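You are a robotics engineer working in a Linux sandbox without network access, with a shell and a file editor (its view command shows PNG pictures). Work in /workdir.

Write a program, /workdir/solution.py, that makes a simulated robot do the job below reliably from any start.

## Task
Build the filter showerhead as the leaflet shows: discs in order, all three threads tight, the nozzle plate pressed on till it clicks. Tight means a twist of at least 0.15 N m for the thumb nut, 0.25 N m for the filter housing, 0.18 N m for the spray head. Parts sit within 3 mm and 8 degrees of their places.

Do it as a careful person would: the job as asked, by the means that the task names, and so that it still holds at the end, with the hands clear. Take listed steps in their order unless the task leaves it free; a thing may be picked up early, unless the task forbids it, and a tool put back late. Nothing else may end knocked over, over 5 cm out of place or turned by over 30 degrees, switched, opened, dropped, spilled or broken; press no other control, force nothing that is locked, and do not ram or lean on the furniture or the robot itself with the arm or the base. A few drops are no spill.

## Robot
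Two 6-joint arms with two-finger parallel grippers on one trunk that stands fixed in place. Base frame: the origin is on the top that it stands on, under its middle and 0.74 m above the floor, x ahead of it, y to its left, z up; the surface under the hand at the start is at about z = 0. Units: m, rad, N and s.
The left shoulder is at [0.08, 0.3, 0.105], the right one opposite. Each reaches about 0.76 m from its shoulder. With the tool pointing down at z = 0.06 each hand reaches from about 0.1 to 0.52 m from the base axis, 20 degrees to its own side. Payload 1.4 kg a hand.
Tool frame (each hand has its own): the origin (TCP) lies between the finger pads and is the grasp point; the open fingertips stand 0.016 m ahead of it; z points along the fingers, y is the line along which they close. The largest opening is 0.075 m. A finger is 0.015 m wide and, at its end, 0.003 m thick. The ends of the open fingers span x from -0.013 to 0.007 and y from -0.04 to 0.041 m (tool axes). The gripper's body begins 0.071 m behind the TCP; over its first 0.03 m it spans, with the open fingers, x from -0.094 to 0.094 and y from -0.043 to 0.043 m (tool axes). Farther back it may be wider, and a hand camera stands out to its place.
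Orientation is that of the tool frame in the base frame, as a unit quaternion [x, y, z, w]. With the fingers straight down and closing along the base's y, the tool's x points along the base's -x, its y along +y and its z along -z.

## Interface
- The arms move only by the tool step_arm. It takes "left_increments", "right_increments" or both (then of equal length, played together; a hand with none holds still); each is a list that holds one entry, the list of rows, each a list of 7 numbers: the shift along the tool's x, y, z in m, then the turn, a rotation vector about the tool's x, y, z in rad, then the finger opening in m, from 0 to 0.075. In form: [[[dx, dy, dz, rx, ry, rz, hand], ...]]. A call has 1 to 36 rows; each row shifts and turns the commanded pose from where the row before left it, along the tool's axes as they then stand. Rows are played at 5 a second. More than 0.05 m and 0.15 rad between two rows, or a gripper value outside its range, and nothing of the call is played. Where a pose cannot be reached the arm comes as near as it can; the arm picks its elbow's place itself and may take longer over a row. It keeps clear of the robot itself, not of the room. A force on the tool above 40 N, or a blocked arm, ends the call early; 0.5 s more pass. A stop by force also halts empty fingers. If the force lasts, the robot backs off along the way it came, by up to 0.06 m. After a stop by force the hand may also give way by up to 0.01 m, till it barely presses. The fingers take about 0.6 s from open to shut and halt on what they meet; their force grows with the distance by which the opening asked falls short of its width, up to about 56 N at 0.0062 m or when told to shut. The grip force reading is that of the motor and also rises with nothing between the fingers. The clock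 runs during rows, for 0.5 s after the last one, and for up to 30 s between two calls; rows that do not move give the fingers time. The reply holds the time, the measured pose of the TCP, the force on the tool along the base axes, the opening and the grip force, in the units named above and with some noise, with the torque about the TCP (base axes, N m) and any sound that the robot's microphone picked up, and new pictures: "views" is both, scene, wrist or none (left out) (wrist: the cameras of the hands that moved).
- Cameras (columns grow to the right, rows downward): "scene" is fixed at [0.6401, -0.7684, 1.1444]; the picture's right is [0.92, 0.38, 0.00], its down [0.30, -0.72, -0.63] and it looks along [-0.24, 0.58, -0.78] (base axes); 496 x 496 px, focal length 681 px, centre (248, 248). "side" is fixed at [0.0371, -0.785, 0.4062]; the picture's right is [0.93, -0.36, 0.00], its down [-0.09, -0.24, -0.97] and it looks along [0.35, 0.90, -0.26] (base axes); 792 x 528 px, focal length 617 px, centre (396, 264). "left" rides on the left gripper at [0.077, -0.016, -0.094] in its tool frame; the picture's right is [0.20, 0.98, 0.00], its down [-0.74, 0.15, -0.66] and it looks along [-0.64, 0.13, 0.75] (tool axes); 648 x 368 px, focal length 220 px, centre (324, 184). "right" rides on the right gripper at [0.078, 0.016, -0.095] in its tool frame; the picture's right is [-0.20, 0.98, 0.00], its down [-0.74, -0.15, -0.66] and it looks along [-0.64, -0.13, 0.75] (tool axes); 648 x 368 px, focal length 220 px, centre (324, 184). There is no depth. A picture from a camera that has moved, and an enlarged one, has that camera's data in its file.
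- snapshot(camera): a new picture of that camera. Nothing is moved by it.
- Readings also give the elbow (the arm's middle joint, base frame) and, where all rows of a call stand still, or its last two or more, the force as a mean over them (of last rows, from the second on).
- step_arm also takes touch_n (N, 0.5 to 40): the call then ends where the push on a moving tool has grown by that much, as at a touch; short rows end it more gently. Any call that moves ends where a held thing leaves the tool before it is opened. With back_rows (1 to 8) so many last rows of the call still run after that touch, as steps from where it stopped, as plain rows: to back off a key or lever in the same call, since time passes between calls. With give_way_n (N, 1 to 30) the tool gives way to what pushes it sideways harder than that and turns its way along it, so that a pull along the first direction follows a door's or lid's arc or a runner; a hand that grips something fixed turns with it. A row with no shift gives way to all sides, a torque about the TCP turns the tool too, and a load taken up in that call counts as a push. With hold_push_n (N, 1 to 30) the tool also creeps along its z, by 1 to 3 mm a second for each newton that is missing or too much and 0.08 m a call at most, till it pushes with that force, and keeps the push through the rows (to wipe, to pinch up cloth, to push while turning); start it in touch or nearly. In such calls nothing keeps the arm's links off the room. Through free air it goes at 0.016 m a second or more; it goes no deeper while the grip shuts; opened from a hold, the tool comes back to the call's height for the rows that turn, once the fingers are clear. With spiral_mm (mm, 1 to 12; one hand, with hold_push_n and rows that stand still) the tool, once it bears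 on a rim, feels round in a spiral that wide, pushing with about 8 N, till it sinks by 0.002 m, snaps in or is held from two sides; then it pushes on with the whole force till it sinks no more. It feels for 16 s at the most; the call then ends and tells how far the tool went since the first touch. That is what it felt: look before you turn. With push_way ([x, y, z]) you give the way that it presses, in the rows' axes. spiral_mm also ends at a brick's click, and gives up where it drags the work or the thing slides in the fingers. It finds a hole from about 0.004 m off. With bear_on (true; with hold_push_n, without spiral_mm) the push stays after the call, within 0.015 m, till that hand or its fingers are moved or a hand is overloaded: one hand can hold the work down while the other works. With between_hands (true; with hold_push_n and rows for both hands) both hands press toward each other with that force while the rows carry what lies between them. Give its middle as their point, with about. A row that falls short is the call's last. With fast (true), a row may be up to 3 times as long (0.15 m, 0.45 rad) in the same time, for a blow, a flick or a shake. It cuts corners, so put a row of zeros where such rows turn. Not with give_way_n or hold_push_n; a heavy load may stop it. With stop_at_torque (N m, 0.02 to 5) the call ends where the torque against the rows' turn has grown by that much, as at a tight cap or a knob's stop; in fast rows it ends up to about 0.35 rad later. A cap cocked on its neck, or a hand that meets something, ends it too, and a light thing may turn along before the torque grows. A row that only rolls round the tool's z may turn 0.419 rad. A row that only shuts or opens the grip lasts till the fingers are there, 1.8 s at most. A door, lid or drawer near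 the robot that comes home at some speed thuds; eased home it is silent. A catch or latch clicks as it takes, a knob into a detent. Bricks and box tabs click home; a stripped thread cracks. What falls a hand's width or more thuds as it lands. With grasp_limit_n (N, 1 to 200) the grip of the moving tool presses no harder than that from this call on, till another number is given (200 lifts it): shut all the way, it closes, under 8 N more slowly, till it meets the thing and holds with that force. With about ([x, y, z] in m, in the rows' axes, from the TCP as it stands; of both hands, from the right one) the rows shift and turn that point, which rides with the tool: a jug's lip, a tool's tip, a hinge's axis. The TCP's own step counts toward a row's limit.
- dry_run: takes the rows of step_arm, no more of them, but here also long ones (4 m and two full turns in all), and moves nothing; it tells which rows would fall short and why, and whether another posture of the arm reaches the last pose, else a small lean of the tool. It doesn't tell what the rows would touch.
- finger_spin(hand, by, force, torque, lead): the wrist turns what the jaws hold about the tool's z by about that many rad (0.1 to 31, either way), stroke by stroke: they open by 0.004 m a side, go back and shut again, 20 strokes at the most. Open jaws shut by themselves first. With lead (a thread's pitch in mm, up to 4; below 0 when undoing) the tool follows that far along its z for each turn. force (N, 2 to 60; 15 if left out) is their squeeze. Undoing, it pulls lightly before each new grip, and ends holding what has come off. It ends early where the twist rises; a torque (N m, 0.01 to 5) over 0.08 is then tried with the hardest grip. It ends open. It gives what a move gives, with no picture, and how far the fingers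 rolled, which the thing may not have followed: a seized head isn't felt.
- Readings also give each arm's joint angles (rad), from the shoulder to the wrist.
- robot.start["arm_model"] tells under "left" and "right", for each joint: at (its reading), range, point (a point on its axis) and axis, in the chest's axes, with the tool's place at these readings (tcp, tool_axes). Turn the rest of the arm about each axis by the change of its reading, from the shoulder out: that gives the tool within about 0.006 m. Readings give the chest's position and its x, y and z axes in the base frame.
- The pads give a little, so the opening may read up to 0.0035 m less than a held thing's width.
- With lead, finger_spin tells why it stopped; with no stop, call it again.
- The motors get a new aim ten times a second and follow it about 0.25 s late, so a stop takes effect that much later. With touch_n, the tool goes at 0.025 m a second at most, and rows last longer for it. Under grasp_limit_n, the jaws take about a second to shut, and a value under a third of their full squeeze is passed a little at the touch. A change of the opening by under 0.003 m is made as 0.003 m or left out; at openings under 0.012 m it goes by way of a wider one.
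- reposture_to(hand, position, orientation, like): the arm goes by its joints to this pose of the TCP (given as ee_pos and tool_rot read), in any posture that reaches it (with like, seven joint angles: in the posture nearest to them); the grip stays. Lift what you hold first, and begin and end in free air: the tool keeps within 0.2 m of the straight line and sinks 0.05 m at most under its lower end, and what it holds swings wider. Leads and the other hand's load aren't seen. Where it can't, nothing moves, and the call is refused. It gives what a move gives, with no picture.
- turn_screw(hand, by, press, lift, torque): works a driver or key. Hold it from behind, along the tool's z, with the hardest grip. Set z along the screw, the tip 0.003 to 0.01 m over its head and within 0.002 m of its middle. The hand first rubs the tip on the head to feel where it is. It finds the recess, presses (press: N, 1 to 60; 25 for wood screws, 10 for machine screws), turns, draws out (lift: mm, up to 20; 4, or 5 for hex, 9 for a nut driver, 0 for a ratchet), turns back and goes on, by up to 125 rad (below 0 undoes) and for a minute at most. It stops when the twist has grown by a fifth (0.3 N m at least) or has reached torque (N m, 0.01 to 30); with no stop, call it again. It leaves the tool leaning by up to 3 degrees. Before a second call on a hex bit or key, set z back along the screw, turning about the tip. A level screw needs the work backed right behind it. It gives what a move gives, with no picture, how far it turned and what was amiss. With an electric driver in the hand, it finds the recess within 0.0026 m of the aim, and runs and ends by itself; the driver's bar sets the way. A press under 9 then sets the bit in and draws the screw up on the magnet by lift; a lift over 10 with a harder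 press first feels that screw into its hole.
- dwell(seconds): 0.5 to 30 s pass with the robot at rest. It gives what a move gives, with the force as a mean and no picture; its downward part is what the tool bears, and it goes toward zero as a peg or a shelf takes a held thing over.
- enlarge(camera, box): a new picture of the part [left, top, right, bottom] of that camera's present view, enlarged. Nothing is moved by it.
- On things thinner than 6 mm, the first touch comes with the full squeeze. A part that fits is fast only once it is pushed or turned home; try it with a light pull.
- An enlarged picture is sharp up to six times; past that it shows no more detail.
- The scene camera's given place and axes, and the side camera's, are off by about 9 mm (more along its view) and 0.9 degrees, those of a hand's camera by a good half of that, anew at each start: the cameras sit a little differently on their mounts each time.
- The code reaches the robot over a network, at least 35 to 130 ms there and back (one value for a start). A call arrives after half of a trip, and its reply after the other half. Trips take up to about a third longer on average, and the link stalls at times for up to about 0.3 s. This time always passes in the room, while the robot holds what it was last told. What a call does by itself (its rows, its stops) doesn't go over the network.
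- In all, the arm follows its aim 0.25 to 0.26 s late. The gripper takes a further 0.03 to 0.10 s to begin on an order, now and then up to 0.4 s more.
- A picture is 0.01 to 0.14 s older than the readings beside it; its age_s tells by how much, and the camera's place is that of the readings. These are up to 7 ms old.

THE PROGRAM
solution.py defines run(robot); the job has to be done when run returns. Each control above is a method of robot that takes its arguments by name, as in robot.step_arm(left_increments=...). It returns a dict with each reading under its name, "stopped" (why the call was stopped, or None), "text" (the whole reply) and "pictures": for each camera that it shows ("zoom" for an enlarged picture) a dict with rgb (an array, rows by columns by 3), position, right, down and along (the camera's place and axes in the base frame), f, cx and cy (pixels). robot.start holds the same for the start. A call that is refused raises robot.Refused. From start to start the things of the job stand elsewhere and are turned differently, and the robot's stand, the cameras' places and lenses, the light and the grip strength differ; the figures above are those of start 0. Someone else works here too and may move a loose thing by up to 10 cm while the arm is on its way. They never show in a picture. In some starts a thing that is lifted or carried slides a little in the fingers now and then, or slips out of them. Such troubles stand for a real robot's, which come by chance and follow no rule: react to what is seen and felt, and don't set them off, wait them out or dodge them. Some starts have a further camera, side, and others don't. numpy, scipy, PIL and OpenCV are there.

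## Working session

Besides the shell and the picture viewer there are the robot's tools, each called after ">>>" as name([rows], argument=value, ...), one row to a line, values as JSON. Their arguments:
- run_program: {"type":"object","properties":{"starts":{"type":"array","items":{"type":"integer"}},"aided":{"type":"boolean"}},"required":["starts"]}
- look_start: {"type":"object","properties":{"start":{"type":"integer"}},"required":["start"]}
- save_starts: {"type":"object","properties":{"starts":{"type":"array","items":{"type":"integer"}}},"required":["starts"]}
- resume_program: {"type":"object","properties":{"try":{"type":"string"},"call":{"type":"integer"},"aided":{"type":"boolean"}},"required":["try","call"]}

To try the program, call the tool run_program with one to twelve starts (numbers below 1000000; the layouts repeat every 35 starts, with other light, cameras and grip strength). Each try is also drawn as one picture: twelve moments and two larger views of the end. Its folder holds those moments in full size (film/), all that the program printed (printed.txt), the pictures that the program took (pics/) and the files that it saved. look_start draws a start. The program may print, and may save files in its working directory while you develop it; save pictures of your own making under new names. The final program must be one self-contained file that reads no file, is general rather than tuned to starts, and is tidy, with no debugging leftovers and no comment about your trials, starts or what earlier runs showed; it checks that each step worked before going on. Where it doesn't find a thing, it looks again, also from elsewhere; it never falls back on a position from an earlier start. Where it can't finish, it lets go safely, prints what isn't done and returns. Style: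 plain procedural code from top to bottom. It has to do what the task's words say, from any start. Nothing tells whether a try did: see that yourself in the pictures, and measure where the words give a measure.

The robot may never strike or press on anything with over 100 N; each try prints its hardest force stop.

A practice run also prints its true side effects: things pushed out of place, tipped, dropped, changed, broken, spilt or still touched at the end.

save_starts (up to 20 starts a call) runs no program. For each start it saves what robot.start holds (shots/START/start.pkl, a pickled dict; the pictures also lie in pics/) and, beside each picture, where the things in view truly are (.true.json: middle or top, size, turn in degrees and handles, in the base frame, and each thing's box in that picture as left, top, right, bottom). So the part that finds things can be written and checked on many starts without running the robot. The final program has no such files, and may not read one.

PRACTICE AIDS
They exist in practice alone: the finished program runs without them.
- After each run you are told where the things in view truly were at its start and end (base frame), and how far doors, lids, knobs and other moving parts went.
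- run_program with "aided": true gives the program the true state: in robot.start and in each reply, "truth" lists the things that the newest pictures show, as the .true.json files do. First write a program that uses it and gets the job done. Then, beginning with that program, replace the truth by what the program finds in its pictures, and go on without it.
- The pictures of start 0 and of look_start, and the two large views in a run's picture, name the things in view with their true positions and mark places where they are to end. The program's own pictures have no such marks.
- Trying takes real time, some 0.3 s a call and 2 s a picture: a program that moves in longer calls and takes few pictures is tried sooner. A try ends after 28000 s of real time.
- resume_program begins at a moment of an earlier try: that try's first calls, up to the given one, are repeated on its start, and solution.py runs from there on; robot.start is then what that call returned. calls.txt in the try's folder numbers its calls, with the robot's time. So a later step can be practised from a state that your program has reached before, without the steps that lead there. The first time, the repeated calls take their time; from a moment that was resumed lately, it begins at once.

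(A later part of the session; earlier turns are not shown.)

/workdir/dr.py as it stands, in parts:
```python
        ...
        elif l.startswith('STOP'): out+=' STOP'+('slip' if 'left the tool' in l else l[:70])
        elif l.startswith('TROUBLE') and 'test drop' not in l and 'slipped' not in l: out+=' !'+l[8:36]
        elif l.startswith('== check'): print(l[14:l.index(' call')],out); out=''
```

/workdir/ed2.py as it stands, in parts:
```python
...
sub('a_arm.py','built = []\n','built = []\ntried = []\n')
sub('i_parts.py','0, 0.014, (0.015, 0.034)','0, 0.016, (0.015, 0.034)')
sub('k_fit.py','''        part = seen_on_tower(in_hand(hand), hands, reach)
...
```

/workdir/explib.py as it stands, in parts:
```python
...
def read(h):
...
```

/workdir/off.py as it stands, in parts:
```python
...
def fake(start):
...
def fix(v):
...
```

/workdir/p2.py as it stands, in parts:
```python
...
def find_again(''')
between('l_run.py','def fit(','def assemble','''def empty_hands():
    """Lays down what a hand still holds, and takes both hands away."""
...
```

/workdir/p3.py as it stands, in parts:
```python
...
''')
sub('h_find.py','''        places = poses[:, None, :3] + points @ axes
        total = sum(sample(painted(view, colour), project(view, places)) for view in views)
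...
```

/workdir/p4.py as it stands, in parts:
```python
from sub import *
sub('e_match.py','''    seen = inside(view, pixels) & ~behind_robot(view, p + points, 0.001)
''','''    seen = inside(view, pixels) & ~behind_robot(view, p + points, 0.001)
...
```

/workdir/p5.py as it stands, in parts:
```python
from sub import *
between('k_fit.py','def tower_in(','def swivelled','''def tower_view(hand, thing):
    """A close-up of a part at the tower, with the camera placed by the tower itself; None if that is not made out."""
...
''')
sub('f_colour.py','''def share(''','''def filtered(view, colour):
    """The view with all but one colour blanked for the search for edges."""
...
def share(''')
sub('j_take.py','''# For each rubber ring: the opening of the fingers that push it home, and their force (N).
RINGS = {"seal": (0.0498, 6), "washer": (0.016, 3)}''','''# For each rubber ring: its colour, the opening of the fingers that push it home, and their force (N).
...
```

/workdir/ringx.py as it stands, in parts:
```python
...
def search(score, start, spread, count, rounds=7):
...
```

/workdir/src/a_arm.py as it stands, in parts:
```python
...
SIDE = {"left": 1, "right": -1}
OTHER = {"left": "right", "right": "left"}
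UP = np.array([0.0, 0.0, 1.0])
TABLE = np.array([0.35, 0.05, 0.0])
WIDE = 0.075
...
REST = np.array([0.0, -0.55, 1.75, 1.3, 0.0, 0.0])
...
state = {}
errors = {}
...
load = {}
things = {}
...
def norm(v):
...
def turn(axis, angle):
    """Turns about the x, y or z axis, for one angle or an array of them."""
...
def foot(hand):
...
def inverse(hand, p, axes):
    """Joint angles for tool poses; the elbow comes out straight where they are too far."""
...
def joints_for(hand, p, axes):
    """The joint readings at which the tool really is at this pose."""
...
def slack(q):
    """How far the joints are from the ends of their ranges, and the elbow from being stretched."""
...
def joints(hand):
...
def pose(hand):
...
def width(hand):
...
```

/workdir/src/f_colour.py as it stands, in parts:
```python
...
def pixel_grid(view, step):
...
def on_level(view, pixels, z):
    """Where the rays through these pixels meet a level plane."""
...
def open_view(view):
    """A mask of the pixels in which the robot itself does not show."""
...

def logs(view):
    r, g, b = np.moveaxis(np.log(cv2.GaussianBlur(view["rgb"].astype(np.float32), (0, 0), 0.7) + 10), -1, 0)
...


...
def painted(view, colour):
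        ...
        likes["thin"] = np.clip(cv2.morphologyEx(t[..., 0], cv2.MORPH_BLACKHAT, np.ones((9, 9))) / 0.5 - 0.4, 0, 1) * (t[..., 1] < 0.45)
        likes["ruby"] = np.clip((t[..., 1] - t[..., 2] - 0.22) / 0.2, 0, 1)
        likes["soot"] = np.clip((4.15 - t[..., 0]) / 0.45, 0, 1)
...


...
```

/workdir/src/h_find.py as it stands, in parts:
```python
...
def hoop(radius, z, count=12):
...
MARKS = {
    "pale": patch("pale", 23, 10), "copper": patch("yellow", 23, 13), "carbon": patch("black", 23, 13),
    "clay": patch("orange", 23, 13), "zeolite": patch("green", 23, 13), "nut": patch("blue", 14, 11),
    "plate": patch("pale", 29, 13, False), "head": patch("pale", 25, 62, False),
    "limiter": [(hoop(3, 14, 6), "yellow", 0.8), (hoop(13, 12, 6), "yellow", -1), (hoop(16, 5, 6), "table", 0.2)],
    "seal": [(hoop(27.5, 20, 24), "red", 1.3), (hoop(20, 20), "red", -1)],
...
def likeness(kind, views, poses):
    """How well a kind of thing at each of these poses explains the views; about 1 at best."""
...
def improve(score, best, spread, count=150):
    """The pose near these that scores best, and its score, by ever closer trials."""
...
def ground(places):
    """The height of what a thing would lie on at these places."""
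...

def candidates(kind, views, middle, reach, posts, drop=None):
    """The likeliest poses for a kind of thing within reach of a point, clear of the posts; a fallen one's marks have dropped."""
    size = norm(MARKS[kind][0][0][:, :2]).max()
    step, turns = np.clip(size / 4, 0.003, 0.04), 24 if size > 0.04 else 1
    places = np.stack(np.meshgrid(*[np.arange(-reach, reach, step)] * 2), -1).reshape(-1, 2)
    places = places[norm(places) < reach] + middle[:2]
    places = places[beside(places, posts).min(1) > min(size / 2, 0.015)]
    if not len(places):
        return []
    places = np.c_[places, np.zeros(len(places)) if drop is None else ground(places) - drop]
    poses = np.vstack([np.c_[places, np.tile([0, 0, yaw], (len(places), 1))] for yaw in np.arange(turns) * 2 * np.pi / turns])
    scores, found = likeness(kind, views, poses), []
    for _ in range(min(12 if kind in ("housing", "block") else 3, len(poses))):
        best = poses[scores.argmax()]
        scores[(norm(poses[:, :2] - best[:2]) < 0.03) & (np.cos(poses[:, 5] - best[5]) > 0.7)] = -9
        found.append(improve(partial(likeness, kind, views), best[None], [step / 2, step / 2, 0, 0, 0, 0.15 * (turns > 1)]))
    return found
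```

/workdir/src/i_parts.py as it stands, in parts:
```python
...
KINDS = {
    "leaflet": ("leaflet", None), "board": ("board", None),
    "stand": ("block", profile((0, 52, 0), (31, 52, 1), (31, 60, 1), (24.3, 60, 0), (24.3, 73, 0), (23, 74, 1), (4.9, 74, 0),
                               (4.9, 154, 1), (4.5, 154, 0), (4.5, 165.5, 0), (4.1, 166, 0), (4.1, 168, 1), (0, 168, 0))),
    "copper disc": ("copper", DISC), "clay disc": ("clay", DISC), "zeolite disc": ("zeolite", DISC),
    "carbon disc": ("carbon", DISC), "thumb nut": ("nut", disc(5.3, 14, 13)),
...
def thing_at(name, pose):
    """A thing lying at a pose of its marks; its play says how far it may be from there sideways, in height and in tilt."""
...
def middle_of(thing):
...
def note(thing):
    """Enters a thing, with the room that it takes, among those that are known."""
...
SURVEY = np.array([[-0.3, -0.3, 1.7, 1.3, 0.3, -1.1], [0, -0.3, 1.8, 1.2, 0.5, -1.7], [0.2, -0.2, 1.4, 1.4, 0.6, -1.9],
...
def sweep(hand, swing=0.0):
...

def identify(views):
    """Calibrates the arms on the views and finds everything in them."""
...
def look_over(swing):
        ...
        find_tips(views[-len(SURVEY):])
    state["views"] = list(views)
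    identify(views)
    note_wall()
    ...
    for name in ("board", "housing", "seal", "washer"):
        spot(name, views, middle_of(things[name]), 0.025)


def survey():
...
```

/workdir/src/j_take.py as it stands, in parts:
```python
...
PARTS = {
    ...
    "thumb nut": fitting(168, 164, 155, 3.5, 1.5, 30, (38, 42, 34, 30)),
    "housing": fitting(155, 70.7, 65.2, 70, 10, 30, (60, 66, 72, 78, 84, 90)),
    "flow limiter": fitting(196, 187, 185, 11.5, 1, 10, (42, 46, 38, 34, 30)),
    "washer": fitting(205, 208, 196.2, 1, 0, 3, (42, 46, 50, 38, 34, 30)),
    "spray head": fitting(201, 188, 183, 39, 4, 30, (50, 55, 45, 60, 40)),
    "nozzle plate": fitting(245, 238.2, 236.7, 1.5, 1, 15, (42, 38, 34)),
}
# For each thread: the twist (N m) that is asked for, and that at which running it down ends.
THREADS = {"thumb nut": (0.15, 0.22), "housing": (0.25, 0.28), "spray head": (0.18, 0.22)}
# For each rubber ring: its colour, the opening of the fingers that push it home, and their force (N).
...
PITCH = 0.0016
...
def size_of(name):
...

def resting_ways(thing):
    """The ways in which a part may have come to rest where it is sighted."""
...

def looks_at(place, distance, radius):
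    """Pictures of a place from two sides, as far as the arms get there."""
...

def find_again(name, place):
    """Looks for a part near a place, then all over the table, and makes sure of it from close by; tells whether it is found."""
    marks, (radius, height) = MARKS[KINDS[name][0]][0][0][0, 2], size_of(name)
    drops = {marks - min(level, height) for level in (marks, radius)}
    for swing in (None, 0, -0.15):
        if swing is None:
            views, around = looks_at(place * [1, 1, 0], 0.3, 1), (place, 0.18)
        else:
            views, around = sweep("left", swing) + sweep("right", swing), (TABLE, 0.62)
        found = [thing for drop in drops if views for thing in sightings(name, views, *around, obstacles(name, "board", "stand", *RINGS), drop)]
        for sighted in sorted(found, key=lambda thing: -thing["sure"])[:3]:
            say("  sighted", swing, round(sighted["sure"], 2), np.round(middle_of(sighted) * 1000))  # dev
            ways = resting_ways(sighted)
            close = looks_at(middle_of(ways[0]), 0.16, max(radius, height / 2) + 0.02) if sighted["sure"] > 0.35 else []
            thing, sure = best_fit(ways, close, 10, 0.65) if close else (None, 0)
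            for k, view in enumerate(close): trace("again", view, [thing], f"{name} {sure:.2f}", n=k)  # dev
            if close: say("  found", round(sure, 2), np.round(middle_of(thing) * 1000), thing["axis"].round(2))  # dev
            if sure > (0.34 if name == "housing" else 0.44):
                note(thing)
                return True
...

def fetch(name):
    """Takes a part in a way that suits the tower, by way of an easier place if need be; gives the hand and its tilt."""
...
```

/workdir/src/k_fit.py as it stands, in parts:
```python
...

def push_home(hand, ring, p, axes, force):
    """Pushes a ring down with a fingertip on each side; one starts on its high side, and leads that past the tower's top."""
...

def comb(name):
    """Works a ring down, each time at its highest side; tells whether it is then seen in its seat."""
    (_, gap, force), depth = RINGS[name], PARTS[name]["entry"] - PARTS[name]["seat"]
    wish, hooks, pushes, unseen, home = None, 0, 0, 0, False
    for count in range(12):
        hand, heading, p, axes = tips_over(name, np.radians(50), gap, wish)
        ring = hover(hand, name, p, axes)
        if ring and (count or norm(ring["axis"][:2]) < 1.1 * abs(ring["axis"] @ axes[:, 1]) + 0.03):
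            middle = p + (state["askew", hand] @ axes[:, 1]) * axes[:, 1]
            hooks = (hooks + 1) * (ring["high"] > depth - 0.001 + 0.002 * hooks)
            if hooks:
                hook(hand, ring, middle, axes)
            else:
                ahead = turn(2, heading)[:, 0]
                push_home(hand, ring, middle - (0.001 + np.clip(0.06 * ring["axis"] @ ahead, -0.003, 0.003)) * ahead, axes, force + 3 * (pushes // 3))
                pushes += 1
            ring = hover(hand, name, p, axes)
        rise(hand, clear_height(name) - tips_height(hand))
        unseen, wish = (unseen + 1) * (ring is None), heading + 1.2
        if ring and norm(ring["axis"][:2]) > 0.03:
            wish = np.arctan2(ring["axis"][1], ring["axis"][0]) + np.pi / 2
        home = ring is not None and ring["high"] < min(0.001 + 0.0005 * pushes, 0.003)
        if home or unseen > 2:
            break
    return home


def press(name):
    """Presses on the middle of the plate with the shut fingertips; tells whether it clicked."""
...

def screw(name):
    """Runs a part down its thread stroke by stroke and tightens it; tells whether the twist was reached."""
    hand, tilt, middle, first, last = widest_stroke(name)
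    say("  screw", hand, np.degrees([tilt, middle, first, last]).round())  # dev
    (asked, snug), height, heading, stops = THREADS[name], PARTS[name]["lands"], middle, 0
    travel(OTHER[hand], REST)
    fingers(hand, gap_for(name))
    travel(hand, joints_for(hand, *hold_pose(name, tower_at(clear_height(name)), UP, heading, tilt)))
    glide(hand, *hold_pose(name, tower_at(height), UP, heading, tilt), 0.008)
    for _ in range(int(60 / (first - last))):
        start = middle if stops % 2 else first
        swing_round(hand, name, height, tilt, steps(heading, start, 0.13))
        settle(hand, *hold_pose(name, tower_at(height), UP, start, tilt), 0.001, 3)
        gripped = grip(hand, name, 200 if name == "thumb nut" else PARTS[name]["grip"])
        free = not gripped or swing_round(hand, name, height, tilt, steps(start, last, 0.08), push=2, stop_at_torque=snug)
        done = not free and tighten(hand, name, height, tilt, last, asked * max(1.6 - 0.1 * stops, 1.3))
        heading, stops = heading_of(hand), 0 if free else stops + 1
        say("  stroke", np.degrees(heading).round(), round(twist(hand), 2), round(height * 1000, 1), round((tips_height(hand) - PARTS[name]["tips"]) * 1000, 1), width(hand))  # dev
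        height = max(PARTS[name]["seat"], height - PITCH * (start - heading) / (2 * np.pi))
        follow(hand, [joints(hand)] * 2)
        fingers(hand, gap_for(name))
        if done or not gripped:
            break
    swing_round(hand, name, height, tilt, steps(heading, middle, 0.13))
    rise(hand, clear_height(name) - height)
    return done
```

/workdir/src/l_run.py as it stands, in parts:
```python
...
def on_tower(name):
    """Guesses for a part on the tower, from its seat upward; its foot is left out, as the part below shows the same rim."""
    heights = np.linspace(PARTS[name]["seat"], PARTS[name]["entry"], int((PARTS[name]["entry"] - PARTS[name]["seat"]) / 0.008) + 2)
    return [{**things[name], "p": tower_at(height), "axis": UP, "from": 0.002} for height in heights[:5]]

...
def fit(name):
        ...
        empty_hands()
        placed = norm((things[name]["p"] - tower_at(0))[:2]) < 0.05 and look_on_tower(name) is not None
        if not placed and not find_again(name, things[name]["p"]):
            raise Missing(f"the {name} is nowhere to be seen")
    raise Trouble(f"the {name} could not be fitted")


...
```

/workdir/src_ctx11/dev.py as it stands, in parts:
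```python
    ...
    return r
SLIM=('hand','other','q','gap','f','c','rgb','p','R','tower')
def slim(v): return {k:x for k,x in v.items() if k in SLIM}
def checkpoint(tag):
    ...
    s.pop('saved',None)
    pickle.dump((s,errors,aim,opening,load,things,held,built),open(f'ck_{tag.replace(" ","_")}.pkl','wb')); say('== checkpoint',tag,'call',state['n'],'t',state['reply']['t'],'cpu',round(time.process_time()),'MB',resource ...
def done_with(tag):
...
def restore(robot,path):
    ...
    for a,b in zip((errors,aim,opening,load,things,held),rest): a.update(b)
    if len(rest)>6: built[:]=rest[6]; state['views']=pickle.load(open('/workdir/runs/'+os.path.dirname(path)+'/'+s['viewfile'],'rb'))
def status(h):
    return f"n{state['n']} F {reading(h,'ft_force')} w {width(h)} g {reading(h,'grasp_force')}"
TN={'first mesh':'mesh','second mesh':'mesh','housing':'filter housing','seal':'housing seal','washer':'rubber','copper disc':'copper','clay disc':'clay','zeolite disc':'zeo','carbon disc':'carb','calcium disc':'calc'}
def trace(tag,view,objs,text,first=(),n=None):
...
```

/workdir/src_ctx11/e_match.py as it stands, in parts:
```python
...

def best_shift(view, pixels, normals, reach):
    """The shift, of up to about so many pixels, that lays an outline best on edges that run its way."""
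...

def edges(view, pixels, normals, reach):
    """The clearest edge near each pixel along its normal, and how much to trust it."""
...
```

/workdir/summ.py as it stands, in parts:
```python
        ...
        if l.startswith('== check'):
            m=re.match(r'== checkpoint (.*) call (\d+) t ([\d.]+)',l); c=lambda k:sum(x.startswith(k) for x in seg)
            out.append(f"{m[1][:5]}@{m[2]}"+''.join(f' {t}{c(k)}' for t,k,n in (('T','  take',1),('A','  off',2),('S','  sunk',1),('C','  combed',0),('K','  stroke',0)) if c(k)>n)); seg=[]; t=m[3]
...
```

```bash
cd /workdir && cp -r src src_ctx12 && cat > ed.py <<'EOF'
from sub import *
between('k_fit.py','def push_home(','def comb(','''def push_home(hand, ring, p, axes, force, shift):
    """Pushes a ring down with a fingertip on each side; where its high side leans in over the tower's top, they shift to meet it."""
    name, (out, far, high) = ring["name"], high_edge(ring, axes)
    entry, top = PARTS[name]["entry"], PARTS[name]["seat"] + size_of(name)[1]
    p = p - (shift + np.clip(1.5 * (ring["shape"][0, 0] - far), 0, 0.09 * size_of(name)[0]) * (high > entry)) * out
    settle(hand, p + (max(high, entry) + 0.003) * UP, axes, 0.0004, 3)
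    sink(hand, p + (top - 0.001) * UP, axes, 0.03)
    say("  combed", round(tips_height(hand) * 1000, 1), "far", round(far * 1000, 1), "top", round(high * 1000, 1), "shift", shift, np.round((pose(hand)[0] - p) @ np.c_[turn(2, heading_of(hand))[:, 0], out] * 1000, 1))  # dev
    bear_down(hand, joints_for(hand, p + top * UP, axes), force)


''')
between('k_fit.py','def comb(','def press(','''def comb(name):
    """Works a ring down, each time at its highest side; tells whether it is then seen in its seat."""
    (_, gap, force), depth = RINGS[name], PARTS[name]["entry"] - PARTS[name]["seat"]
    wish, idle, unseen, home = None, 0, 0, False
    for count in range(14):
        hand, heading, p, axes = tips_over(name, np.radians(50), gap, wish)
        ring = hover(hand, name, p, axes)
        if ring and (count or norm(ring["axis"][:2]) < 1.1 * abs(ring["axis"] @ axes[:, 1]) + 0.03):
            middle, ahead, before = p + (state["askew", hand] @ axes[:, 1]) * axes[:, 1], turn(2, heading)[:, 0], ring["high"]
            if before > depth + 0.0015 + 0.003 * (idle % 2):
                hook(hand, ring, middle, axes)
            else:
                middle = middle - (0.001 + np.clip(0.06 * ring["axis"] @ ahead, -0.003, 0.003)) * ahead
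                push_home(hand, ring, middle, axes, force + 3 * (idle > 1), (0, 0.001, -0.001)[idle % 3])
            ring = hover(hand, name, p, axes)
            idle = (idle + 1) * (ring is not None and ring["high"] > before - 0.001)
        rise(hand, clear_height(name) - tips_height(hand))
        unseen, wish = (unseen + 1) * (ring is None), heading + 1.2
        if ring and norm(ring["axis"][:2]) > 0.03:
            wish = np.arctan2(ring["axis"][1], ring["axis"][0]) + np.pi / 2
        home = ring is not None and ring["high"] < min(0.001 + 0.0005 * count, 0.003)
        if home or unseen > 2:
            break
    return home


''')
between('k_fit.py','def screw(','',''  '''def screw(name):
    """Runs a part down its thread stroke by stroke, pushing for the first turn, and tightens it; tells whether the twist was reached."""
    hand, tilt, middle, first, last = widest_stroke(name)
    say("  screw", hand, np.degrees([tilt, middle, first, last]).round())  # dev
    (asked, snug, gap, force), lands, heading, stops = THREADS[name], PARTS[name]["lands"], middle, 0
    height = np.clip(things[name]["p"][2], PARTS[name]["seat"], lands)
    travel(OTHER[hand], REST)
    fingers(hand, gap)
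    travel(hand, joints_for(hand, *hold_pose(name, tower_at(clear_height(name)), UP, heading, tilt)))
    glide(hand, *hold_pose(name, tower_at(height + 0.002), UP, heading, tilt), 0.008)
    for _ in range(int(60 / (first - last))):
        start, push = middle if stops % 2 else first, 1.5 * (height > lands - 1.2 * PITCH)
        swing_round(hand, name, height + 0.001, tilt, steps(heading, start, 0.13))
        settle(hand, *hold_pose(name, tower_at(height), UP, start, tilt), 0.001, 3)
        gripped = grip(hand, name, force)
        free = not gripped or swing_round(hand, name, height, tilt, steps(start, last, 0.08), push=push, stop_at_torque=snug)
        done = not free and tighten(hand, name, height, tilt, last, asked * max(1.6 - 0.1 * stops, 1.3))
        heading, stops = heading_of(hand), 0 if free else stops + 1
        say("  stroke", np.degrees(heading).round(), round(twist(hand), 2), round(height * 1000, 1), round((tips_height(hand) - PARTS[name]["tips"]) * 1000, 1), width(hand))  # dev
        height = max(PARTS[name]["seat"], height - PITCH * (start - heading) / (2 * np.pi))
        follow(hand, [joints(hand)] * 2)
        fingers(hand, gap if gripped else WIDE)
        if done or not gripped:
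            break
    swing_round(hand, name, height + 0.002, tilt, steps(heading, middle, 0.13))
    rise(hand, clear_height(name) - height)
    return done
''')
sub('j_take.py','''# For each thread: the twist (N m) that is asked for, and that at which running it down ends.
THREADS = {"thumb nut": (0.15, 0.22), "housing": (0.25, 0.28), "spray head": (0.18, 0.22)}''','''# For each thread: the twist (N m) that is asked for, that at which running it down ends, the opening between strokes and the grip (N).
THREADS = {"thumb nut": (0.15, 0.22, 0.039, 200), "housing": (0.25, 0.28, WIDE, 30), "spray head": (0.18, 0.22, WIDE, 30)}''')
sub('j_take.py','fitting(155, 70.7, 65.2, 70, 10, 30,','fitting(155, 70.7, 65.2, 70, 10, 200,')
sub('j_take.py','fitting(201, 188, 183, 39, 4, 30,','fitting(201, 188, 183, 39, 4, 200,')
sub('l_run.py','''    heights = np.linspace(PARTS[name]["seat"], PARTS[name]["entry"], int((PARTS[name]["entry"] - PARTS[name]["seat"]) / 0.008) + 2)
''','''    low, high = PARTS[name]["seat"], PARTS[name]["lands" if name in THREADS else "entry"]
    heights = np.linspace(low, high, int((high - low) / 0.008) + 2)
''')
sub('l_run.py','''        placed = norm((things[name]["p"] - tower_at(0))[:2]) < 0.05 and look_on_tower(name) is not None
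        if not placed and not find_again(name, things[name]["p"]):
''','''        placed = norm((things[name]["p"] - tower_at(0))[:2]) < 0.05 and look_on_tower(name)
        if placed:
            note(placed)
        elif not find_again(name, things[name]["p"]):
''')
between('e_match.py','def best_shift(','def edges(','''def on_edges(view, pixels, normals, shifts, blur):
    """How well an outline, shifted by each of these many pixels, lies on edges that run its way."""
    if "grain" not in view:
        x, y = (cv2.Sobel(soft(view), -1, k, 1 - k) / 8 for k in (1, 0))
        view["grain"] = np.dstack([(x * x - y * y).sum(-1), (2 * x * y).sum(-1)]) / ((x * x + y * y).sum(-1, keepdims=True) + 1e-4)
    doubled = np.c_[normals[:, 0] ** 2 - normals[:, 1] ** 2, 2 * normals[:, 0] * normals[:, 1]]
    return np.einsum("snk,nk->s", sample(cv2.GaussianBlur(view["grain"], (0, 0), blur), shifts[:, None] + pixels), doubled) / (len(pixels) + 30)


def square(reach):
    return np.stack(np.meshgrid(*[np.linspace(-reach, reach, 31)] * 2), -1).reshape(-1, 2)


def best_shift(view, pixels, normals, reach):
    """The shift, of up to about so many pixels, that lays an outline best on edges."""
    shifts = square(reach)
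    return shifts[(on_edges(view, pixels, normals, shifts, reach / 22) * (1 - 0.25 * (norm(shifts) / reach) ** 2)).argmax()]


def slid(thing, views, reach):
    """The thing slid over the table, by up to a reach, to where its outline lies best on edges, with how well it does."""
    shifts, scores = square(reach) @ np.eye(2, 3), np.zeros(31 * 31)
    for view in views:
        points, normals = contour(view, thing)
        if len(points) > 5:
            middle = thing["p"] + points.mean(0)
            scores += on_edges(view, project(view, thing["p"] + points), normals, project(view, middle + shifts) - project(view, middle),
                               view["f"] * reach / norm(middle - view["p"]) / 25)
    return dict(thing, p=thing["p"] + shifts[scores.argmax()], sure=scores.max())


''')
EOF
python ed.py && cat > t_f.py <<'EOF'
from off import *
import time
fake(0)
def ways_for(name,place):
    leans={'spray head':[1.27],'flow limiter':[np.pi/2],'housing':[np.pi/2]}.get(name,[0.35,0.75,1.5])
    w=[resting(name,place,l,y) for l in leans for y in np.radians(np.arange(0,360,5+5*len(leans)))]
    return [resting(name,place,0,0)]+[resting(name,place,np.pi,0)]*(name=='spray head')+w
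for spec in sys.argv[1:]:
    run,want=spec.split(':')
    ck=sorted(glob.glob(f'runs/{run}/ck_survey.pkl'))[0]; s,*rest=pickle.load(open(ck,'rb')); things.clear(); things.update(rest[4]); state.update({k:v for k,v in s.items() if k!='reply'})
    fs=sorted(glob.glob(f'runs/{run}/views/*_00_again.pkl'))
    for f in fs:
        V=[fix(pickle.load(open(g,'rb'))) for g in sorted(glob.glob(f.replace('_00_','_0?_')))]
        o=V[0]['objs'][0]; name=o['name']
        if want not in name: continue
        errors.update(V[0]['errors']); t=time.process_time()
        W=sorted((slid(w,V,0.03) for w in ways_for(name,middle_of(o))),key=lambda w:-w['sure'])[:6]
        W=sorted((slid(w,V,0.008) for w in W),key=lambda w:-w['sure'])
        sc=W[0]['sure']
        th,sure=best_fit(W,V,4,0.65)
        print(run,os.path.basename(f)[:4],V[0]['text'],'->',round(sure,2),round(sc,2),np.round(middle_of(th)*1000),np.degrees(np.arccos(th['axis'][2])).round(),f'{time.process_time()-t:.1f}s')
EOF
python t_f.py 072_start55:head 071_start10:head 071_start14:head 071_start15:head 071_start9:head
```

```text
072_start55 2164 spray head 0.14 -> 0.57 0.88 [ 235. -362.   25.] 73.0 2.3s
072_start55 2169 spray head 0.14 -> 0.56 0.71 [ 235. -362.   25.] 73.0 2.4s
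072_start55 2174 spray head 0.07 -> 0.12 0.23 [ 254. -391.   24.] 73.0 2.4s
072_start55 2213 spray head 0.15 -> 0.21 0.45 [618.  -8.  24.] 74.0 2.4s
072_start55 2218 spray head 0.18 -> 0.13 0.26 [  2. -37.  25.] 71.0 2.5s
072_start55 2257 spray head 0.15 -> 0.22 0.46 [619.  -6.  23.] 75.0 2.3s
072_start55 2262 spray head 0.19 -> 0.59 0.89 [ 235. -362.   25.] 73.0 2.2s
072_start55 2267 spray head 0.18 -> 0.15 0.35 [  6. -29.  30.] 177.0 2.5s
071_start10 0185 spray head 0.18 -> 0.17 0.29 [356.  56.  23.] 75.0 2.4s
071_start10 0190 spray head 0.14 -> 0.19 0.45 [282.  54.  60.] 179.0 2.2s
071_start10 0195 spray head 0.20 -> 0.2 0.37 [273.  76.  53.] 75.0 2.4s
071_start10 0234 spray head 0.14 -> 0.19 0.29 [478. -74.  31.] 179.0 2.4s
071_start10 0239 spray head 0.08 -> 0.26 0.54 [102. 157.  26.] 179.0 2.3s
071_start10 0244 spray head 0.12 -> 0.15 0.32 [-16.  31.  23.] 75.0 2.2s
071_start10 0283 spray head 0.08 -> 0.31 0.56 [102. 157.  26.] 179.0 2.3s
071_start10 0288 spray head 0.13 -> 0.21 0.29 [481. -76.  30.] 177.0 2.4s
071_start10 0293 spray head 0.15 -> 0.18 0.36 [-5. 31. 33.] 179.0 2.5s
071_start10 0707 spray head 0.11 -> 0.18 0.29 [355.  54.  24.] 73.0 2.3s
071_start10 0712 spray head 0.05 -> 0.08 0.23 [357. -10.  25.] 72.0 2.1s
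071_start10 0717 spray head 0.21 -> 0.57 1.13 [201.  -8.  31.] 179.0 2.3s
071_start10 0760 spray head 0.15 -> 0.24 0.4 [478. -72.  31.] 177.0 2.4s
071_start10 0765 spray head 0.11 -> 0.12 0.18 [-0. 32. 23.] 75.0 2.4s
071_start10 0770 spray head 0.15 -> 0.19 0.3 [476. -75.  30.] 176.0 2.4s
071_start10 0809 spray head 0.22 -> 0.62 1.05 [201.  -8.  30.] 178.0 2.3s
071_start10 0814 spray head 0.14 -> 0.2 0.37 [477. -74.  30.] 178.0 2.5s
071_start10 0819 spray head 0.13 -> 0.18 0.36 [ 3. 36. 30.] 0.0 2.4s
071_start14 0152 spray head 0.67 -> 0.67 1.05 [245.  46.  32.] 0.0 1.7s
071_start14 0626 spray head 0.17 -> 0.71 0.71 [186. 154.  25.] 73.0 1.7s
071_start14 0631 spray head 0.14 -> 0.62 0.64 [186. 154.  25.] 73.0 2.3s
071_start14 0636 spray head 0.10 -> 0.16 0.27 [189.  75.  24.] 72.0 2.3s
071_start14 0675 spray head 0.12 -> 0.19 0.29 [405. 384.  24.] 72.0 2.2s
071_start14 0680 spray head 0.17 -> 0.22 0.33 [589. 125.  22.] 73.0 2.3s
071_start14 0685 spray head 0.18 -> 0.71 0.67 [186. 154.  26.] 73.0 1.6s
071_start14 0724 spray head 0.13 -> 0.23 0.42 [202.  64.  26.] 178.0 2.3s
071_start14 0729 spray head 0.13 -> 0.15 0.22 [459. 382.  23.] 74.0 2.3s
071_start14 0734 spray head 0.16 -> 0.15 0.36 [270. -55.  30.] 177.0 2.4s
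071_start15 0207 spray head 0.17 -> 0.2 0.35 [434.  52.  54.] 73.0 2.6s
071_start15 0212 spray head 0.13 -> 0.28 0.52 [306. -25.  27.] 178.0 2.5s
071_start15 0217 spray head 0.14 -> 0.16 0.35 [401.  59.  54.] 74.0 2.2s
071_start15 0256 spray head 0.18 -> 0.2 0.38 [433.  49.  53.] 76.0 2.5s
071_start15 0261 spray head 0.14 -> 0.24 0.34 [658. 108.  25.] 73.0 2.4s
071_start15 0266 spray head 0.19 -> 0.7 0.92 [ 44. 117.  25.] 73.0 1.8s
071_start15 0305 spray head 0.19 -> 0.21 0.4 [433.  49.  54.] 76.0 2.5s
071_start15 0310 spray head 0.12 -> 0.15 0.33 [635. 458.  25.] 70.0 2.4s
071_start15 0315 spray head 0.17 -> 0.7 1.0 [ 44. 117.  25.] 73.0 1.6s
071_start15 0750 spray head 0.16 -> 0.24 0.53 [358. -45.  30.] 179.0 2.4s
071_start15 0755 spray head 0.15 -> 0.22 0.54 [357. -45.  30.] 179.0 2.4s
071_start15 0760 spray head 0.16 -> 0.26 0.56 [356. -44.  30.] 178.0 2.4s
071_start15 0799 spray head 0.18 -> 0.23 0.5 [357. -45.  30.] 178.0 2.4s
071_start15 0804 spray head 0.14 -> 0.22 0.33 [658. 108.  25.] 73.0 2.4s
071_start15 0809 spray head 0.17 -> 0.19 0.29 [28. 70. 24.] 72.0 2.5s
071_start15 0848 spray head 0.16 -> 0.23 0.5 [357. -45.  30.] 179.0 2.4s
071_start15 0853 spray head 0.11 -> 0.15 0.29 [637. 457.  31.] 178.0 2.5s
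071_start15 0858 spray head 0.13 -> 0.14 0.25 [213.  44.  22.] 76.0 2.4s
071_start9 0178 spray head 0.13 -> 0.15 0.37 [358. 189.  23.] 74.0 2.4s
071_start9 0183 spray head 0.18 -> 0.21 0.49 [434.  59.  62.] 177.0 2.5s
071_start9 0188 spray head 0.16 -> 0.17 0.72 [ 351. -118.   48.] 174.0 2.2s
071_start9 0227 spray head 0.16 -> 0.21 0.36 [629. 144.  22.] 75.0 2.4s
071_start9 0232 spray head 0.13 -> 0.18 0.31 [623. 168.  31.] 0.0 2.4s
071_start9 0239 spray head 0.17 -> 0.23 0.4 [618. 162.  23.] 75.0 2.3s
071_start9 0278 spray head 0.14 -> 0.27 0.54 [ 543. -239.   27.] 178.0 2.4s
071_start9 0283 spray head 0.09 -> 0.21 0.61 [ 541. -240.   28.] 176.0 2.2s
071_start9 0288 spray head 0.16 -> 0.25 0.44 [632. 150.  22.] 76.0 2.3s
071_start9 0714 spray head 0.10 -> 0.34 0.51 [ 260. -141.   32.] 179.0 2.4s
071_start9 0719 spray head 0.05 -> 0.08 0.23 [316. -25.  25.] 72.0 2.2s
071_start9 0724 spray head 0.03 -> 0.06 0.22 [ 219. -101.   25.] 72.0 2.3s
071_start9 0763 spray head 0.15 -> 0.24 0.32 [184.  77.  31.] 178.0 2.3s
071_start9 0768 spray head 0.15 -> 0.22 0.38 [632. 151.  23.] 74.0 2.3s
071_start9 0773 spray head 0.13 -> 0.25 0.46 [ 259. -144.   25.] 179.0 2.4s
071_start9 0812 spray head 0.18 -> 0.21 0.36 [182.  77.  29.] 179.0 2.3s
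071_start9 0817 spray head 0.14 -> 0.21 0.36 [631. 112.  31.] 177.0 2.3s
071_start9 0822 spray head 0.13 -> 0.13 0.28 [393. 349.  21.] 77.0 2.3s
```

```bash
cd /workdir && ls runs/071_start9/pics | wc -l; ls runs/071_start9/pics | sed -n '60,100p' | tr '\n' ' '; f=$(ls runs/071_start9/pics/*.json | sed -n 40p); cat $f | head -c 600; echo; grep -n "snapshot\|enlarge" runs/071_start9/calls.txt | sed -n '28,60p' | cut -d: -f2 | awk '{printf "%s%s ", $1, substr($4,1,1)}'; grep -A12 "TRUE spray head" runs/071_start9/log.txt | head -16 | cut -c1-80; du -sh runs; df -h /workdir | tail -1
```

```text
518
065_right.png 067_zoom.json 067_zoom.png 068_right.json 068_right.png 074_zoom.json 074_zoom.png 076_zoom.json 076_zoom.png 092_left.json 092_left.png 092_scene.json 092_scene.png 094_zoom.json 094_zoom.png 096_zoom.json 096_zoom.png 1009_left.json 1009_left.png 1009_scene.json 1009_scene.png 100_zoom.json 100_zoom.png 102_zoom.json 102_zoom.png 107_zoom.json 107_zoom.png 112_zoom.json 112_zoom.png 142_zoom.json 142_zoom.png 144_zoom.json 144_zoom.png 157_left.json 157_left.png 157_scene.json 157_scene.png 174_left.json 174_left.png 174_scene.json 174_scene.png {"position": [-0.0615, 0.5221, 1.0144], "right": [-0.7052, -0.709, 0.0], "down": [-0.5928, 0.5896, -0.5486], "along": [0.389, -0.3868, -0.8361], "f": 480.5, "cx": 248.0, "cy": 248.0, "age_s": 0.038}
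55s 59e 61e 77e 79e 82e 84e 88e 92e 120e 122e 152e 155e 170e 172e 175e 177e 180e 182e 185e 187e 190s 192s 194s 196s 198s 200s 202s 204s 207s 209s 211s 213s   TRUE spray head [213 122  39] tilt 152 yaw -51.0 size [0.058, 0.058, 0.062]
  sighted None 0.57 [322. 177.  -2.]
  found 0.13 [324. 172.  20.] [0.78 0.59 0.2 ]
  sighted None 0.45 [422.  60.  29.]
  found 0.18 [421.  63.  55.] [ 0.16 -0.94  0.31]
  sighted None 0.45 [ 307. -103.   39.]
  found 0.16 [ 324. -101.   36.] [0.89 0.28 0.36]
  sighted 0 0.52 [614. 103.  -2.]
  found 0.16 [620. 115.  20.] [ 0.26 -0.94  0.2 ]
  sighted 0 0.48 [603. 201.  -2.]
  found 0.13 [604. 199.  25.] [ 0.48 -0.8   0.35]
  sighted 0 0.46 [589. 146.  -2.]
  found 0.17 [600. 141.  34.] [0. 0. 1.]
4.6G	runs
/dev/vda        252G  6.2G   75G   8% /
```

```bash
cd /workdir && cat > ed.py <<'EOF'
from sub import *
sub('f_colour.py','''def logs(view):''','''def blanked(view, *ignored):
    """The view without the pixels in which known things show; the board and the block are left in, as a part may fall on them."""
    posts, grid = obstacles("board", *ignored), pixel_grid(view, 6)
    posts = posts[(posts[:, 4] == 0) | (norm(posts[:, :2] - things["stand"]["p"][:2]) > 0.01)]
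    met = [(beside(on_level(view, grid, z), posts[posts[:, 3] > z - 0.008]) < 0.005).any(-1) for z in np.arange(0, view["p"][2], 0.012)]
    free = cv2.resize(1 - np.any(met, 0).astype(np.float32), view["rgb"].shape[1::-1]) > 0.5
    return {**{key: view[key] for key in ("hand", "rgb", "f", "c", "p", "R")}, "open": open_view(view) & free}


def logs(view):''')
sub('f_colour.py','''        likes["ruby"] =''','''        likes["odd"] = np.clip(1 - likes["table"] - likes["wood"], 0, 1)
        likes["ruby"] =''')
sub('h_find.py','''    "limiter": [''','''    "chrome": [(np.vstack([hoop(8, 30, 6), hoop(18, 27)]), "odd", 0.7), (np.vstack([hoop(8, 30, 6), hoop(18, 27)]), "edge", 0.7),
               (hoop(50, 20), "odd", -0.7), (hoop(50, 20), "edge", -0.7)],
    "limiter": [''')
between('h_find.py','def candidates(','','''def candidates(kind, views, middle, reach, posts, drop=None):
    """The likeliest poses for a kind of thing within reach of a point, clear of the posts.

    A fallen thing's marks have dropped, and what showed such marks at the first look over the table counts against them."""
    size = norm(MARKS[kind][0][0][:, :2]).max()
    step, turns = np.clip(size / 4, 0.003, 0.04), 24 if size > 0.04 else 1
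    places = np.stack(np.meshgrid(*[np.arange(-reach, reach, step)] * 2), -1).reshape(-1, 2)
    places = places[norm(places) < reach] + middle[:2]
    places = places[beside(places, posts).min(1) > min(size / 2, 0.015)]
    if not len(places):
        return []
    places = np.c_[places, np.zeros(len(places)) if drop is None else ground(places) - drop]
    poses = np.vstack([np.c_[places, np.tile([0, 0, yaw], (len(places), 1))] for yaw in np.arange(turns) * 2 * np.pi / turns])

    def score(poses):
        scores = likeness(kind, views, poses)
        if drop is not None and scores.max() > 0.15:
            scores[scores > 0.15] -= 0.7 * np.maximum(likeness(kind, state["views"], poses[scores > 0.15]) - 0.15, 0)
        return scores

    scores, found = score(poses), []
    for _ in range(min(12 if kind in ("housing", "block") else 3, len(poses))):
        best = poses[scores.argmax()]
        scores[(norm(poses[:, :2] - best[:2]) < 0.03) & (np.cos(poses[:, 5] - best[5]) > 0.7)] = -9
        found.append(improve(score, best[None], [step / 2, step / 2, 0, 0, 0, 0.15 * (turns > 1)]))
    return found
''')
sub('i_parts.py','''    state["views"] = list(views)
    identify(views)''','''    identify(views)''')
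sub('i_parts.py','''        spot(name, views, middle_of(things[name]), 0.025)
''','''        spot(name, views, middle_of(things[name]), 0.025)
    state["views"] = [blanked(view) for view in views[:2 * len(SURVEY)]]
''')
sub('dev.py',"'R','tower')","'R','tower','open')")
sub('dev.py',"""s['viewfile'],'rb'))
""","""s['viewfile'],'rb'))
    if 'open' not in state['views'][0]:
        now=dict(things); things.update(pickle.load(open('/workdir/runs/'+os.path.dirname(path)+'/ck_survey.pkl','rb'))[5]); state['views']=[blanked(v) for v in state['views']]; things.update(now)
""")
between('j_take.py','def resting_ways(','def looks_at(','''def suspects(name, views, middle, reach):
    """The few places where the views are likeliest to show a part that has fallen or been moved."""
    kind, (radius, height) = "chrome" if name == "spray head" else KINDS[name][0], size_of(name)
    marks, plain, found = MARKS[kind][0][0][0, 2], [blanked(view, name) for view in views], []
    for drop in {marks - min(level, height, marks) for level in (marks, radius + 0.001)}:
        for pose, like in candidates(kind, plain, middle, reach, obstacles(name, "board", "stand", *RINGS), drop):
            found.append((like + (refine([thing_at(name, pose)], views, (5, 3, 2, 1))[0] - 0.3 if name == "housing" else 0), *pose[:2]))
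    places = []
    for like, *place in sorted(found, reverse=True):
        if like > 0.25 and all(norm(other - place) > 0.025 for other in places):
            places.append(np.array(place))
            if len(places) < 4: say("  sighted", round(like, 2), np.round(places[-1] * 1000))  # dev
    return places[:3]


def lying_at(name, place, views):
    """A part as close views show it lying near a place, upright or toppled, and how sure that is."""
    leans = [LYING[name]] if name in LYING else [0.35, 0.75, 1.5]
    ways = [resting(name, place, lean, yaw) for lean in leans for yaw in np.radians(np.arange(0, 360, 5 + 5 * len(leans)))]
    ways += [resting(name, place, np.pi, 0)] * (name == "spray head")
    reach = min(0.008 + size_of(name).max() / 2, 0.03)
    ways = sorted((slid(way, views, reach) for way in ways), key=lambda way: -way["sure"])[:6]
    ways = [slid(resting(name, place, 0, 0), views, reach)] * (name != "housing") + ways
    return best_fit([slid(way, views, reach / 4) for way in ways], views, 4, 0.7)


''')
between('j_take.py','def find_again(','def fetch(','''def find_again(name, place):
    """Looks for a part near a place, then all over the table, and makes sure of it from close by; tells whether it is found."""
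    for swing in (None, 0, -0.15):
        if swing is None:
            views, around = looks_at(place * [1, 1, 0], 0.3, 1), (place, 0.22)
        else:
            views, around = sweep("left", swing) + sweep("right", swing), (TABLE, 0.62)
        for spot in suspects(name, views, *around) if views else []:
            close = looks_at(middle_of(resting(name, spot, LYING.get(name, 0), 0)), 0.16, max(size_of(name) * [1, 0.5]) + 0.025)
            thing, sure = lying_at(name, spot, close) if close else (None, 0)
            for k, view in enumerate(close): trace("again", view, [thing], f"{name} {sure:.2f}", n=k)  # dev
            if close: say("  found", round(sure, 2), np.round(middle_of(thing) * 1000), thing["axis"].round(2))  # dev
            if sure > (0.34 if name == "housing" else 0.42):
                note(thing)
                return True
    return False


''')
sub('j_take.py','for spot in suspects','for there in suspects')
sub('j_take.py','resting(name, spot, LYING','resting(name, there, LYING')
sub('j_take.py','lying_at(name, spot, close)','lying_at(name, there, close)')
EOF
python ed.py && cat > t_g.py <<'EOF'
# offline test of suspects() on wide views after each drop
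from off import *
import json,re,time
from PIL import Image
def say(*a): pass
def rebuild(run,n):
    f=glob.glob(f'runs/{run}/pics/{n:03d}_*.json')[0]; d=json.load(open(f)); R=camera_axes(d); best=None
    for h in SIDE:
        if 'zoom' not in f and h not in f: continue
        off,m=state['mount'][h]; ax=R@m.T; q=inverse(h,np.array(d['position'])-ax@off,ax)
        sc=min(slack(q),0.05)-norm(np.array(d['position'])-foot(h))*0.01
        if best is None or sc>best[0]: best=sc,h,q
    _,h,q=best
    return placed(dict(hand=h,q=q,gap=0.06,other=(REST,WIDE),rgb=np.array(Image.open(f[:-4]+'png').convert('RGB')),f=d['f'],c=np.array([d['cx'],d['cy']])-0.5))
for run in sys.argv[1:]:
    L=open(f'runs/{run}/log.txt').read().split('\n'); calls=[l.split() for l in open(f'runs/{run}/calls.txt')]
    truths=sorted(int(os.path.basename(f).split('_')[0]) for f in glob.glob(f'runs/{run}/pics/*_scene.json'))
    ck=None; lastn=0
    for i,l in enumerate(L):
        if l.startswith('== checkpoint'): m=re.match('== checkpoint (.*) call (\d+)',l); ck=m[1].replace(' ','_'); lastn=int(m[2])
        m=re.search(r' n(\d+) F|STOP (\d+)',l)
        if m: lastn=int(m[1] or m[2])
        if l.startswith('  TRUE') and ('test drop' in L[i-1]+L[i-2] or 'slipped' in L[i-1]) and not (L[i+1].startswith('  TRUE')):
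            m=re.match(r'  TRUE (.*) \[(.*?)\] tilt (\d+)',l); name=m[1]; T=np.array(m[2].split(),float)/1000
            if T[2]>0.06: continue
            things.clear(); restore(None,f'{run}/ck_{ck}.pkl')
            n0=min(t for t in truths if t>lastn); n1=min([t for t in truths if t>n0]+[9999])
            ns=[int(c[0]) for c in calls if c[3]=='enlarge' and n0<int(c[0])][:2]; sw=[int(c[0]) for c in calls if c[3]=='snapshot' and n0<int(c[0])<n1][:16]
            out=[]
            for V,ar in (([rebuild(run,n) for n in ns],None),([rebuild(run,n) for n in sw],(TABLE,0.62))):
                if not V: continue
                if ar is None: ar=(on_level(V[0],project(V[0],V[0]['p']+V[0]['R']@[0,-0.25,1]),0),0.22)
                t=time.process_time(); log=[]; say=lambda *a: log.append(a[1])
                S=suspects(name,V,*ar); out.append(' '.join(f"{'*' if norm(s-T[:2])<0.035 else ''}{k:.2f}" for s,k in zip(S,log))+f' ({time.process_time()-t:.0f}s d={norm((ar[0]-T)[:2])*1000:.0f})')
            print(run[-7:],name,m[2].split(),m[3],'|',' | '.join(out),flush=True)
EOF
(python t_g.py 071_start10 071_start14 072_start48 > a.txt 2>&1 &  python t_g.py 071_start15 071_start9 072_start55 069_start7 > b.txt 2>&1; wait); cat a.txt b.txt | tr -d "'" | cut -c1-150
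```

```text
/workdir/t_g.py:20: SyntaxWarning: invalid escape sequence \d
  if l.startswith(== checkpoint): m=re.match(== checkpoint (.*) call (\d+),l); ck=m[1].replace( ,_); lastn=int(m[2])
Traceback (most recent call last):
  File "/workdir/t_g.py", line 30, in <module>
    for V,ar in (([rebuild(run,n) for n in ns],None),([rebuild(run,n) for n in sw],(TABLE,0.62))):
                   ~~~~~~~^^^^^^^
  File "/workdir/t_g.py", line 7, in rebuild
    f=glob.glob(fruns/{run}/pics/{n:03d}_*.json)[0]; d=json.load(open(f)); R=camera_axes(d); best=None
      ~~~~~~~~~~~~~~~~~~~~~~~~~~~~~~~~~~~~~~~~~~~~^^^
IndexError: list index out of range
/workdir/t_g.py:20: SyntaxWarning: invalid escape sequence \d
  if l.startswith(== checkpoint): m=re.match(== checkpoint (.*) call (\d+),l); ck=m[1].replace( ,_); lastn=int(m[2])
Traceback (most recent call last):
  File "/workdir/t_g.py", line 30, in <module>
    for V,ar in (([rebuild(run,n) for n in ns],None),([rebuild(run,n) for n in sw],(TABLE,0.62))):
                   ~~~~~~~^^^^^^^
  File "/workdir/t_g.py", line 7, in rebuild
    f=glob.glob(fruns/{run}/pics/{n:03d}_*.json)[0]; d=json.load(open(f)); R=camera_axes(d); best=None
      ~~~~~~~~~~~~~~~~~~~~~~~~~~~~~~~~~~~~~~~~~~~~^^^
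IndexError: list index out of range
```

```bash
cd /workdir && ls runs/071_start9/pics/*.png | xargs -n1 basename | sort -n | sed -n '1,50p' | tr '\n' ' '; echo; sed -n '1,12p' runs/071_start9/calls.txt
```

```text
000_left.png 000_right.png 000_scene.png 000_side.png 005_left.png 007_left.png 009_left.png 012_left.png 015_left.png 017_left.png 020_left.png 022_left.png 026_right.png 029_right.png 031_right.png 033_right.png 036_right.png 038_right.png 041_right.png 043_right.png 048_zoom.png 049_left.png 051_zoom.png 052_left.png 055_zoom.png 056_left.png 060_zoom.png 061_right.png 064_zoom.png 065_right.png 067_zoom.png 068_right.png 074_zoom.png 076_zoom.png 092_left.png 092_scene.png 094_zoom.png 096_zoom.png 100_zoom.png 102_zoom.png 107_zoom.png 112_zoom.png 142_zoom.png 144_zoom.png 157_left.png 157_scene.png 174_left.png 174_scene.png 177_zoom.png 180_zoom.png 
1 2.2 s step_arm
2 4.4 s step_arm
3 7.4 s step_arm
4 7.5 s snapshot
5 10.3 s step_arm
6 10.3 s snapshot
7 12.3 s step_arm
8 12.4 s snapshot
9 14.8 s step_arm
10 14.9 s snapshot
11 17.7 s step_arm
12 17.8 s snapshot
```

```bash
cd /workdir && python - <<'EOF'
s=open('t_g.py').read()
a=s.index("            ns=[int"); b=s.index("            out=[]")
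s=s[:a]+"""            P=sorted((int(os.path.basename(f).split('_')[0]),f) for f in glob.glob(f'runs/{run}/pics/*.json'))
            ns=[n for n,f in P if 'zoom' in f and n>n0][:2]; sw=[n for n,f in P if 'zoom' not in f and n0<n<n1][:16]
"""+s[b:]
s=s.replace("re.match('== check","re.match(r'== check")
open('t_g.py','w').write(s)
EOF
(python t_g.py 071_start10 071_start14 072_start48 > a.txt 2>&1 &  python t_g.py 071_start15 071_start9 072_start55 069_start7 > b.txt 2>&1; wait); cat a.txt b.txt | tr -d "'" | cut -c1-150
```

```text
start10 flow limiter [149, 213, 7] 90 |  (2s d=29)
start10 spray head [213, -9, 31] 180 |  (2s d=585)
start10 thumb nut [433, 166, 7] 0 |  (2s d=5)
start10 washer [188, 46, 3] 180 |  (0s d=336)
start10 first mesh [625, 185, 4] 0 |  (1s d=137)
start10 nozzle plate [111, 151, 7] 0 |  (1s d=12)
start10 flow limiter [458, 380, 7] 90 |  (2s d=35)
start10 seal [79, -46, 11] 180 |  (1s d=57)
start10 copper disc [436, -90, 7] 0 |  (1s d=461)
start14 flow limiter [470, -6, 10] 180 |  (2s d=46)
start14 spray head [237, 41, 31] 0 |  (2s d=378)
start14 thumb nut [37, -45, 13] 90 |  (1s d=528)
start14 first mesh [424, 372, 21] 90 |  (2s d=367)
start14 nozzle plate [456, -195, 7] 0 |  (1s d=6)
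start14 spray head [176, 148, 24] 73 |  (2s d=44) |  (4s d=200)
start14 seal [288, -163, 20] 0 |  (1s d=5)
start14 copper disc [522, 290, 7] 180 |  (1s d=319)
start48 carbon disc [448, 162, 7] 0 |  (2s d=62)
start15 flow limiter [429, -151, 7] 90 |  (2s d=21)
start15 spray head [38, 112, 24] 73 |  (2s d=898)
start15 thumb nut [505, 40, 13] 90 |  (2s d=79)
start15 first mesh [248, -3, 4] 0 |  (2s d=33)
start15 nozzle plate [349, -51, 11] 170 |  (1s d=107)
start15 flow limiter [191, -174, 7] 90 |  (2s d=23)
start15 copper disc [509, 176, 7] 0 |  (2s d=15)
_start9 flow limiter [406, -91, 7] 90 |  (2s d=18)
_start9 spray head [213, 122, 39] 152 |  (2s d=559)
_start9 thumb nut [275, 426, 7] 0 |  (2s d=2)
_start9 washer [295, -128, 8] 147 |  (0s d=254)
_start9 first mesh [501, 259, 4] 0 |  (1s d=178)
_start9 nozzle plate [538, -240, 7] 0 |  (1s d=102)
_start9 flow limiter [193, 358, 7] 90 |  (1s d=4)
_start9 seal [340, -117, 20] 0 |  (1s d=8)
_start9 copper disc [391, 279, 7] 0 |  (1s d=134)
start55 housing [305, 210, 29] 90 |  (3s d=72)
start55 spray head [241, -357, 24] 73 |  (2s d=26) |  (4s d=421)
_start7 housing [410, -199, 29] 90 |  (3s d=136) |  (10s d=256)
```

```bash
cd /workdir && grep -n "sighted" src/j_take.py; python - <<'EOF'
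s=open('t_g.py').read()
s=s[:s.index("for run in sys.argv")]
exec(s)
run='071_start9'; restore(None,f'{run}/ck_survey.pkl')
V=[rebuild(run,n) for n in (94,96)]
print([v['hand'] for v in V],[open_view(v).mean() for v in V],[blanked(v,'flow limiter')['open'].mean() for v in V])
print(candidates('limiter',[blanked(v,'flow limiter') for v in V],np.array([.406,-.091,0]),0.2,obstacles('flow limiter','board','stand'),0.007))
print(suspects('flow limiter',V,np.array([.406,-.091,0]),0.2))
EOF
```

```text
309:            if len(places) < 4: say("  sighted", round(like, 2), np.round(places[-1] * 1000))  # dev
['right', 'right'] [np.float64(0.8174441425120773), np.float64(0.8008630233494364)] [np.float64(0.5576229535695115), np.float64(0.7045591787439613)]
[(array([ 0.4181, -0.0901, -0.007 ,  0.    ,  0.    ,  0.    ]), np.float32(0.76964986)), (array([ 0.445, -0.111, -0.007,  0.   ,  0.   ,  0.   ]), np.float32(0.18309526)), (array([ 0.3903, -0.0261, -0.007 ,  0.    ,  0.    ,  0.    ]), np.float32(0.17510824))]
[array([ 0.4109, -0.0916])]
```

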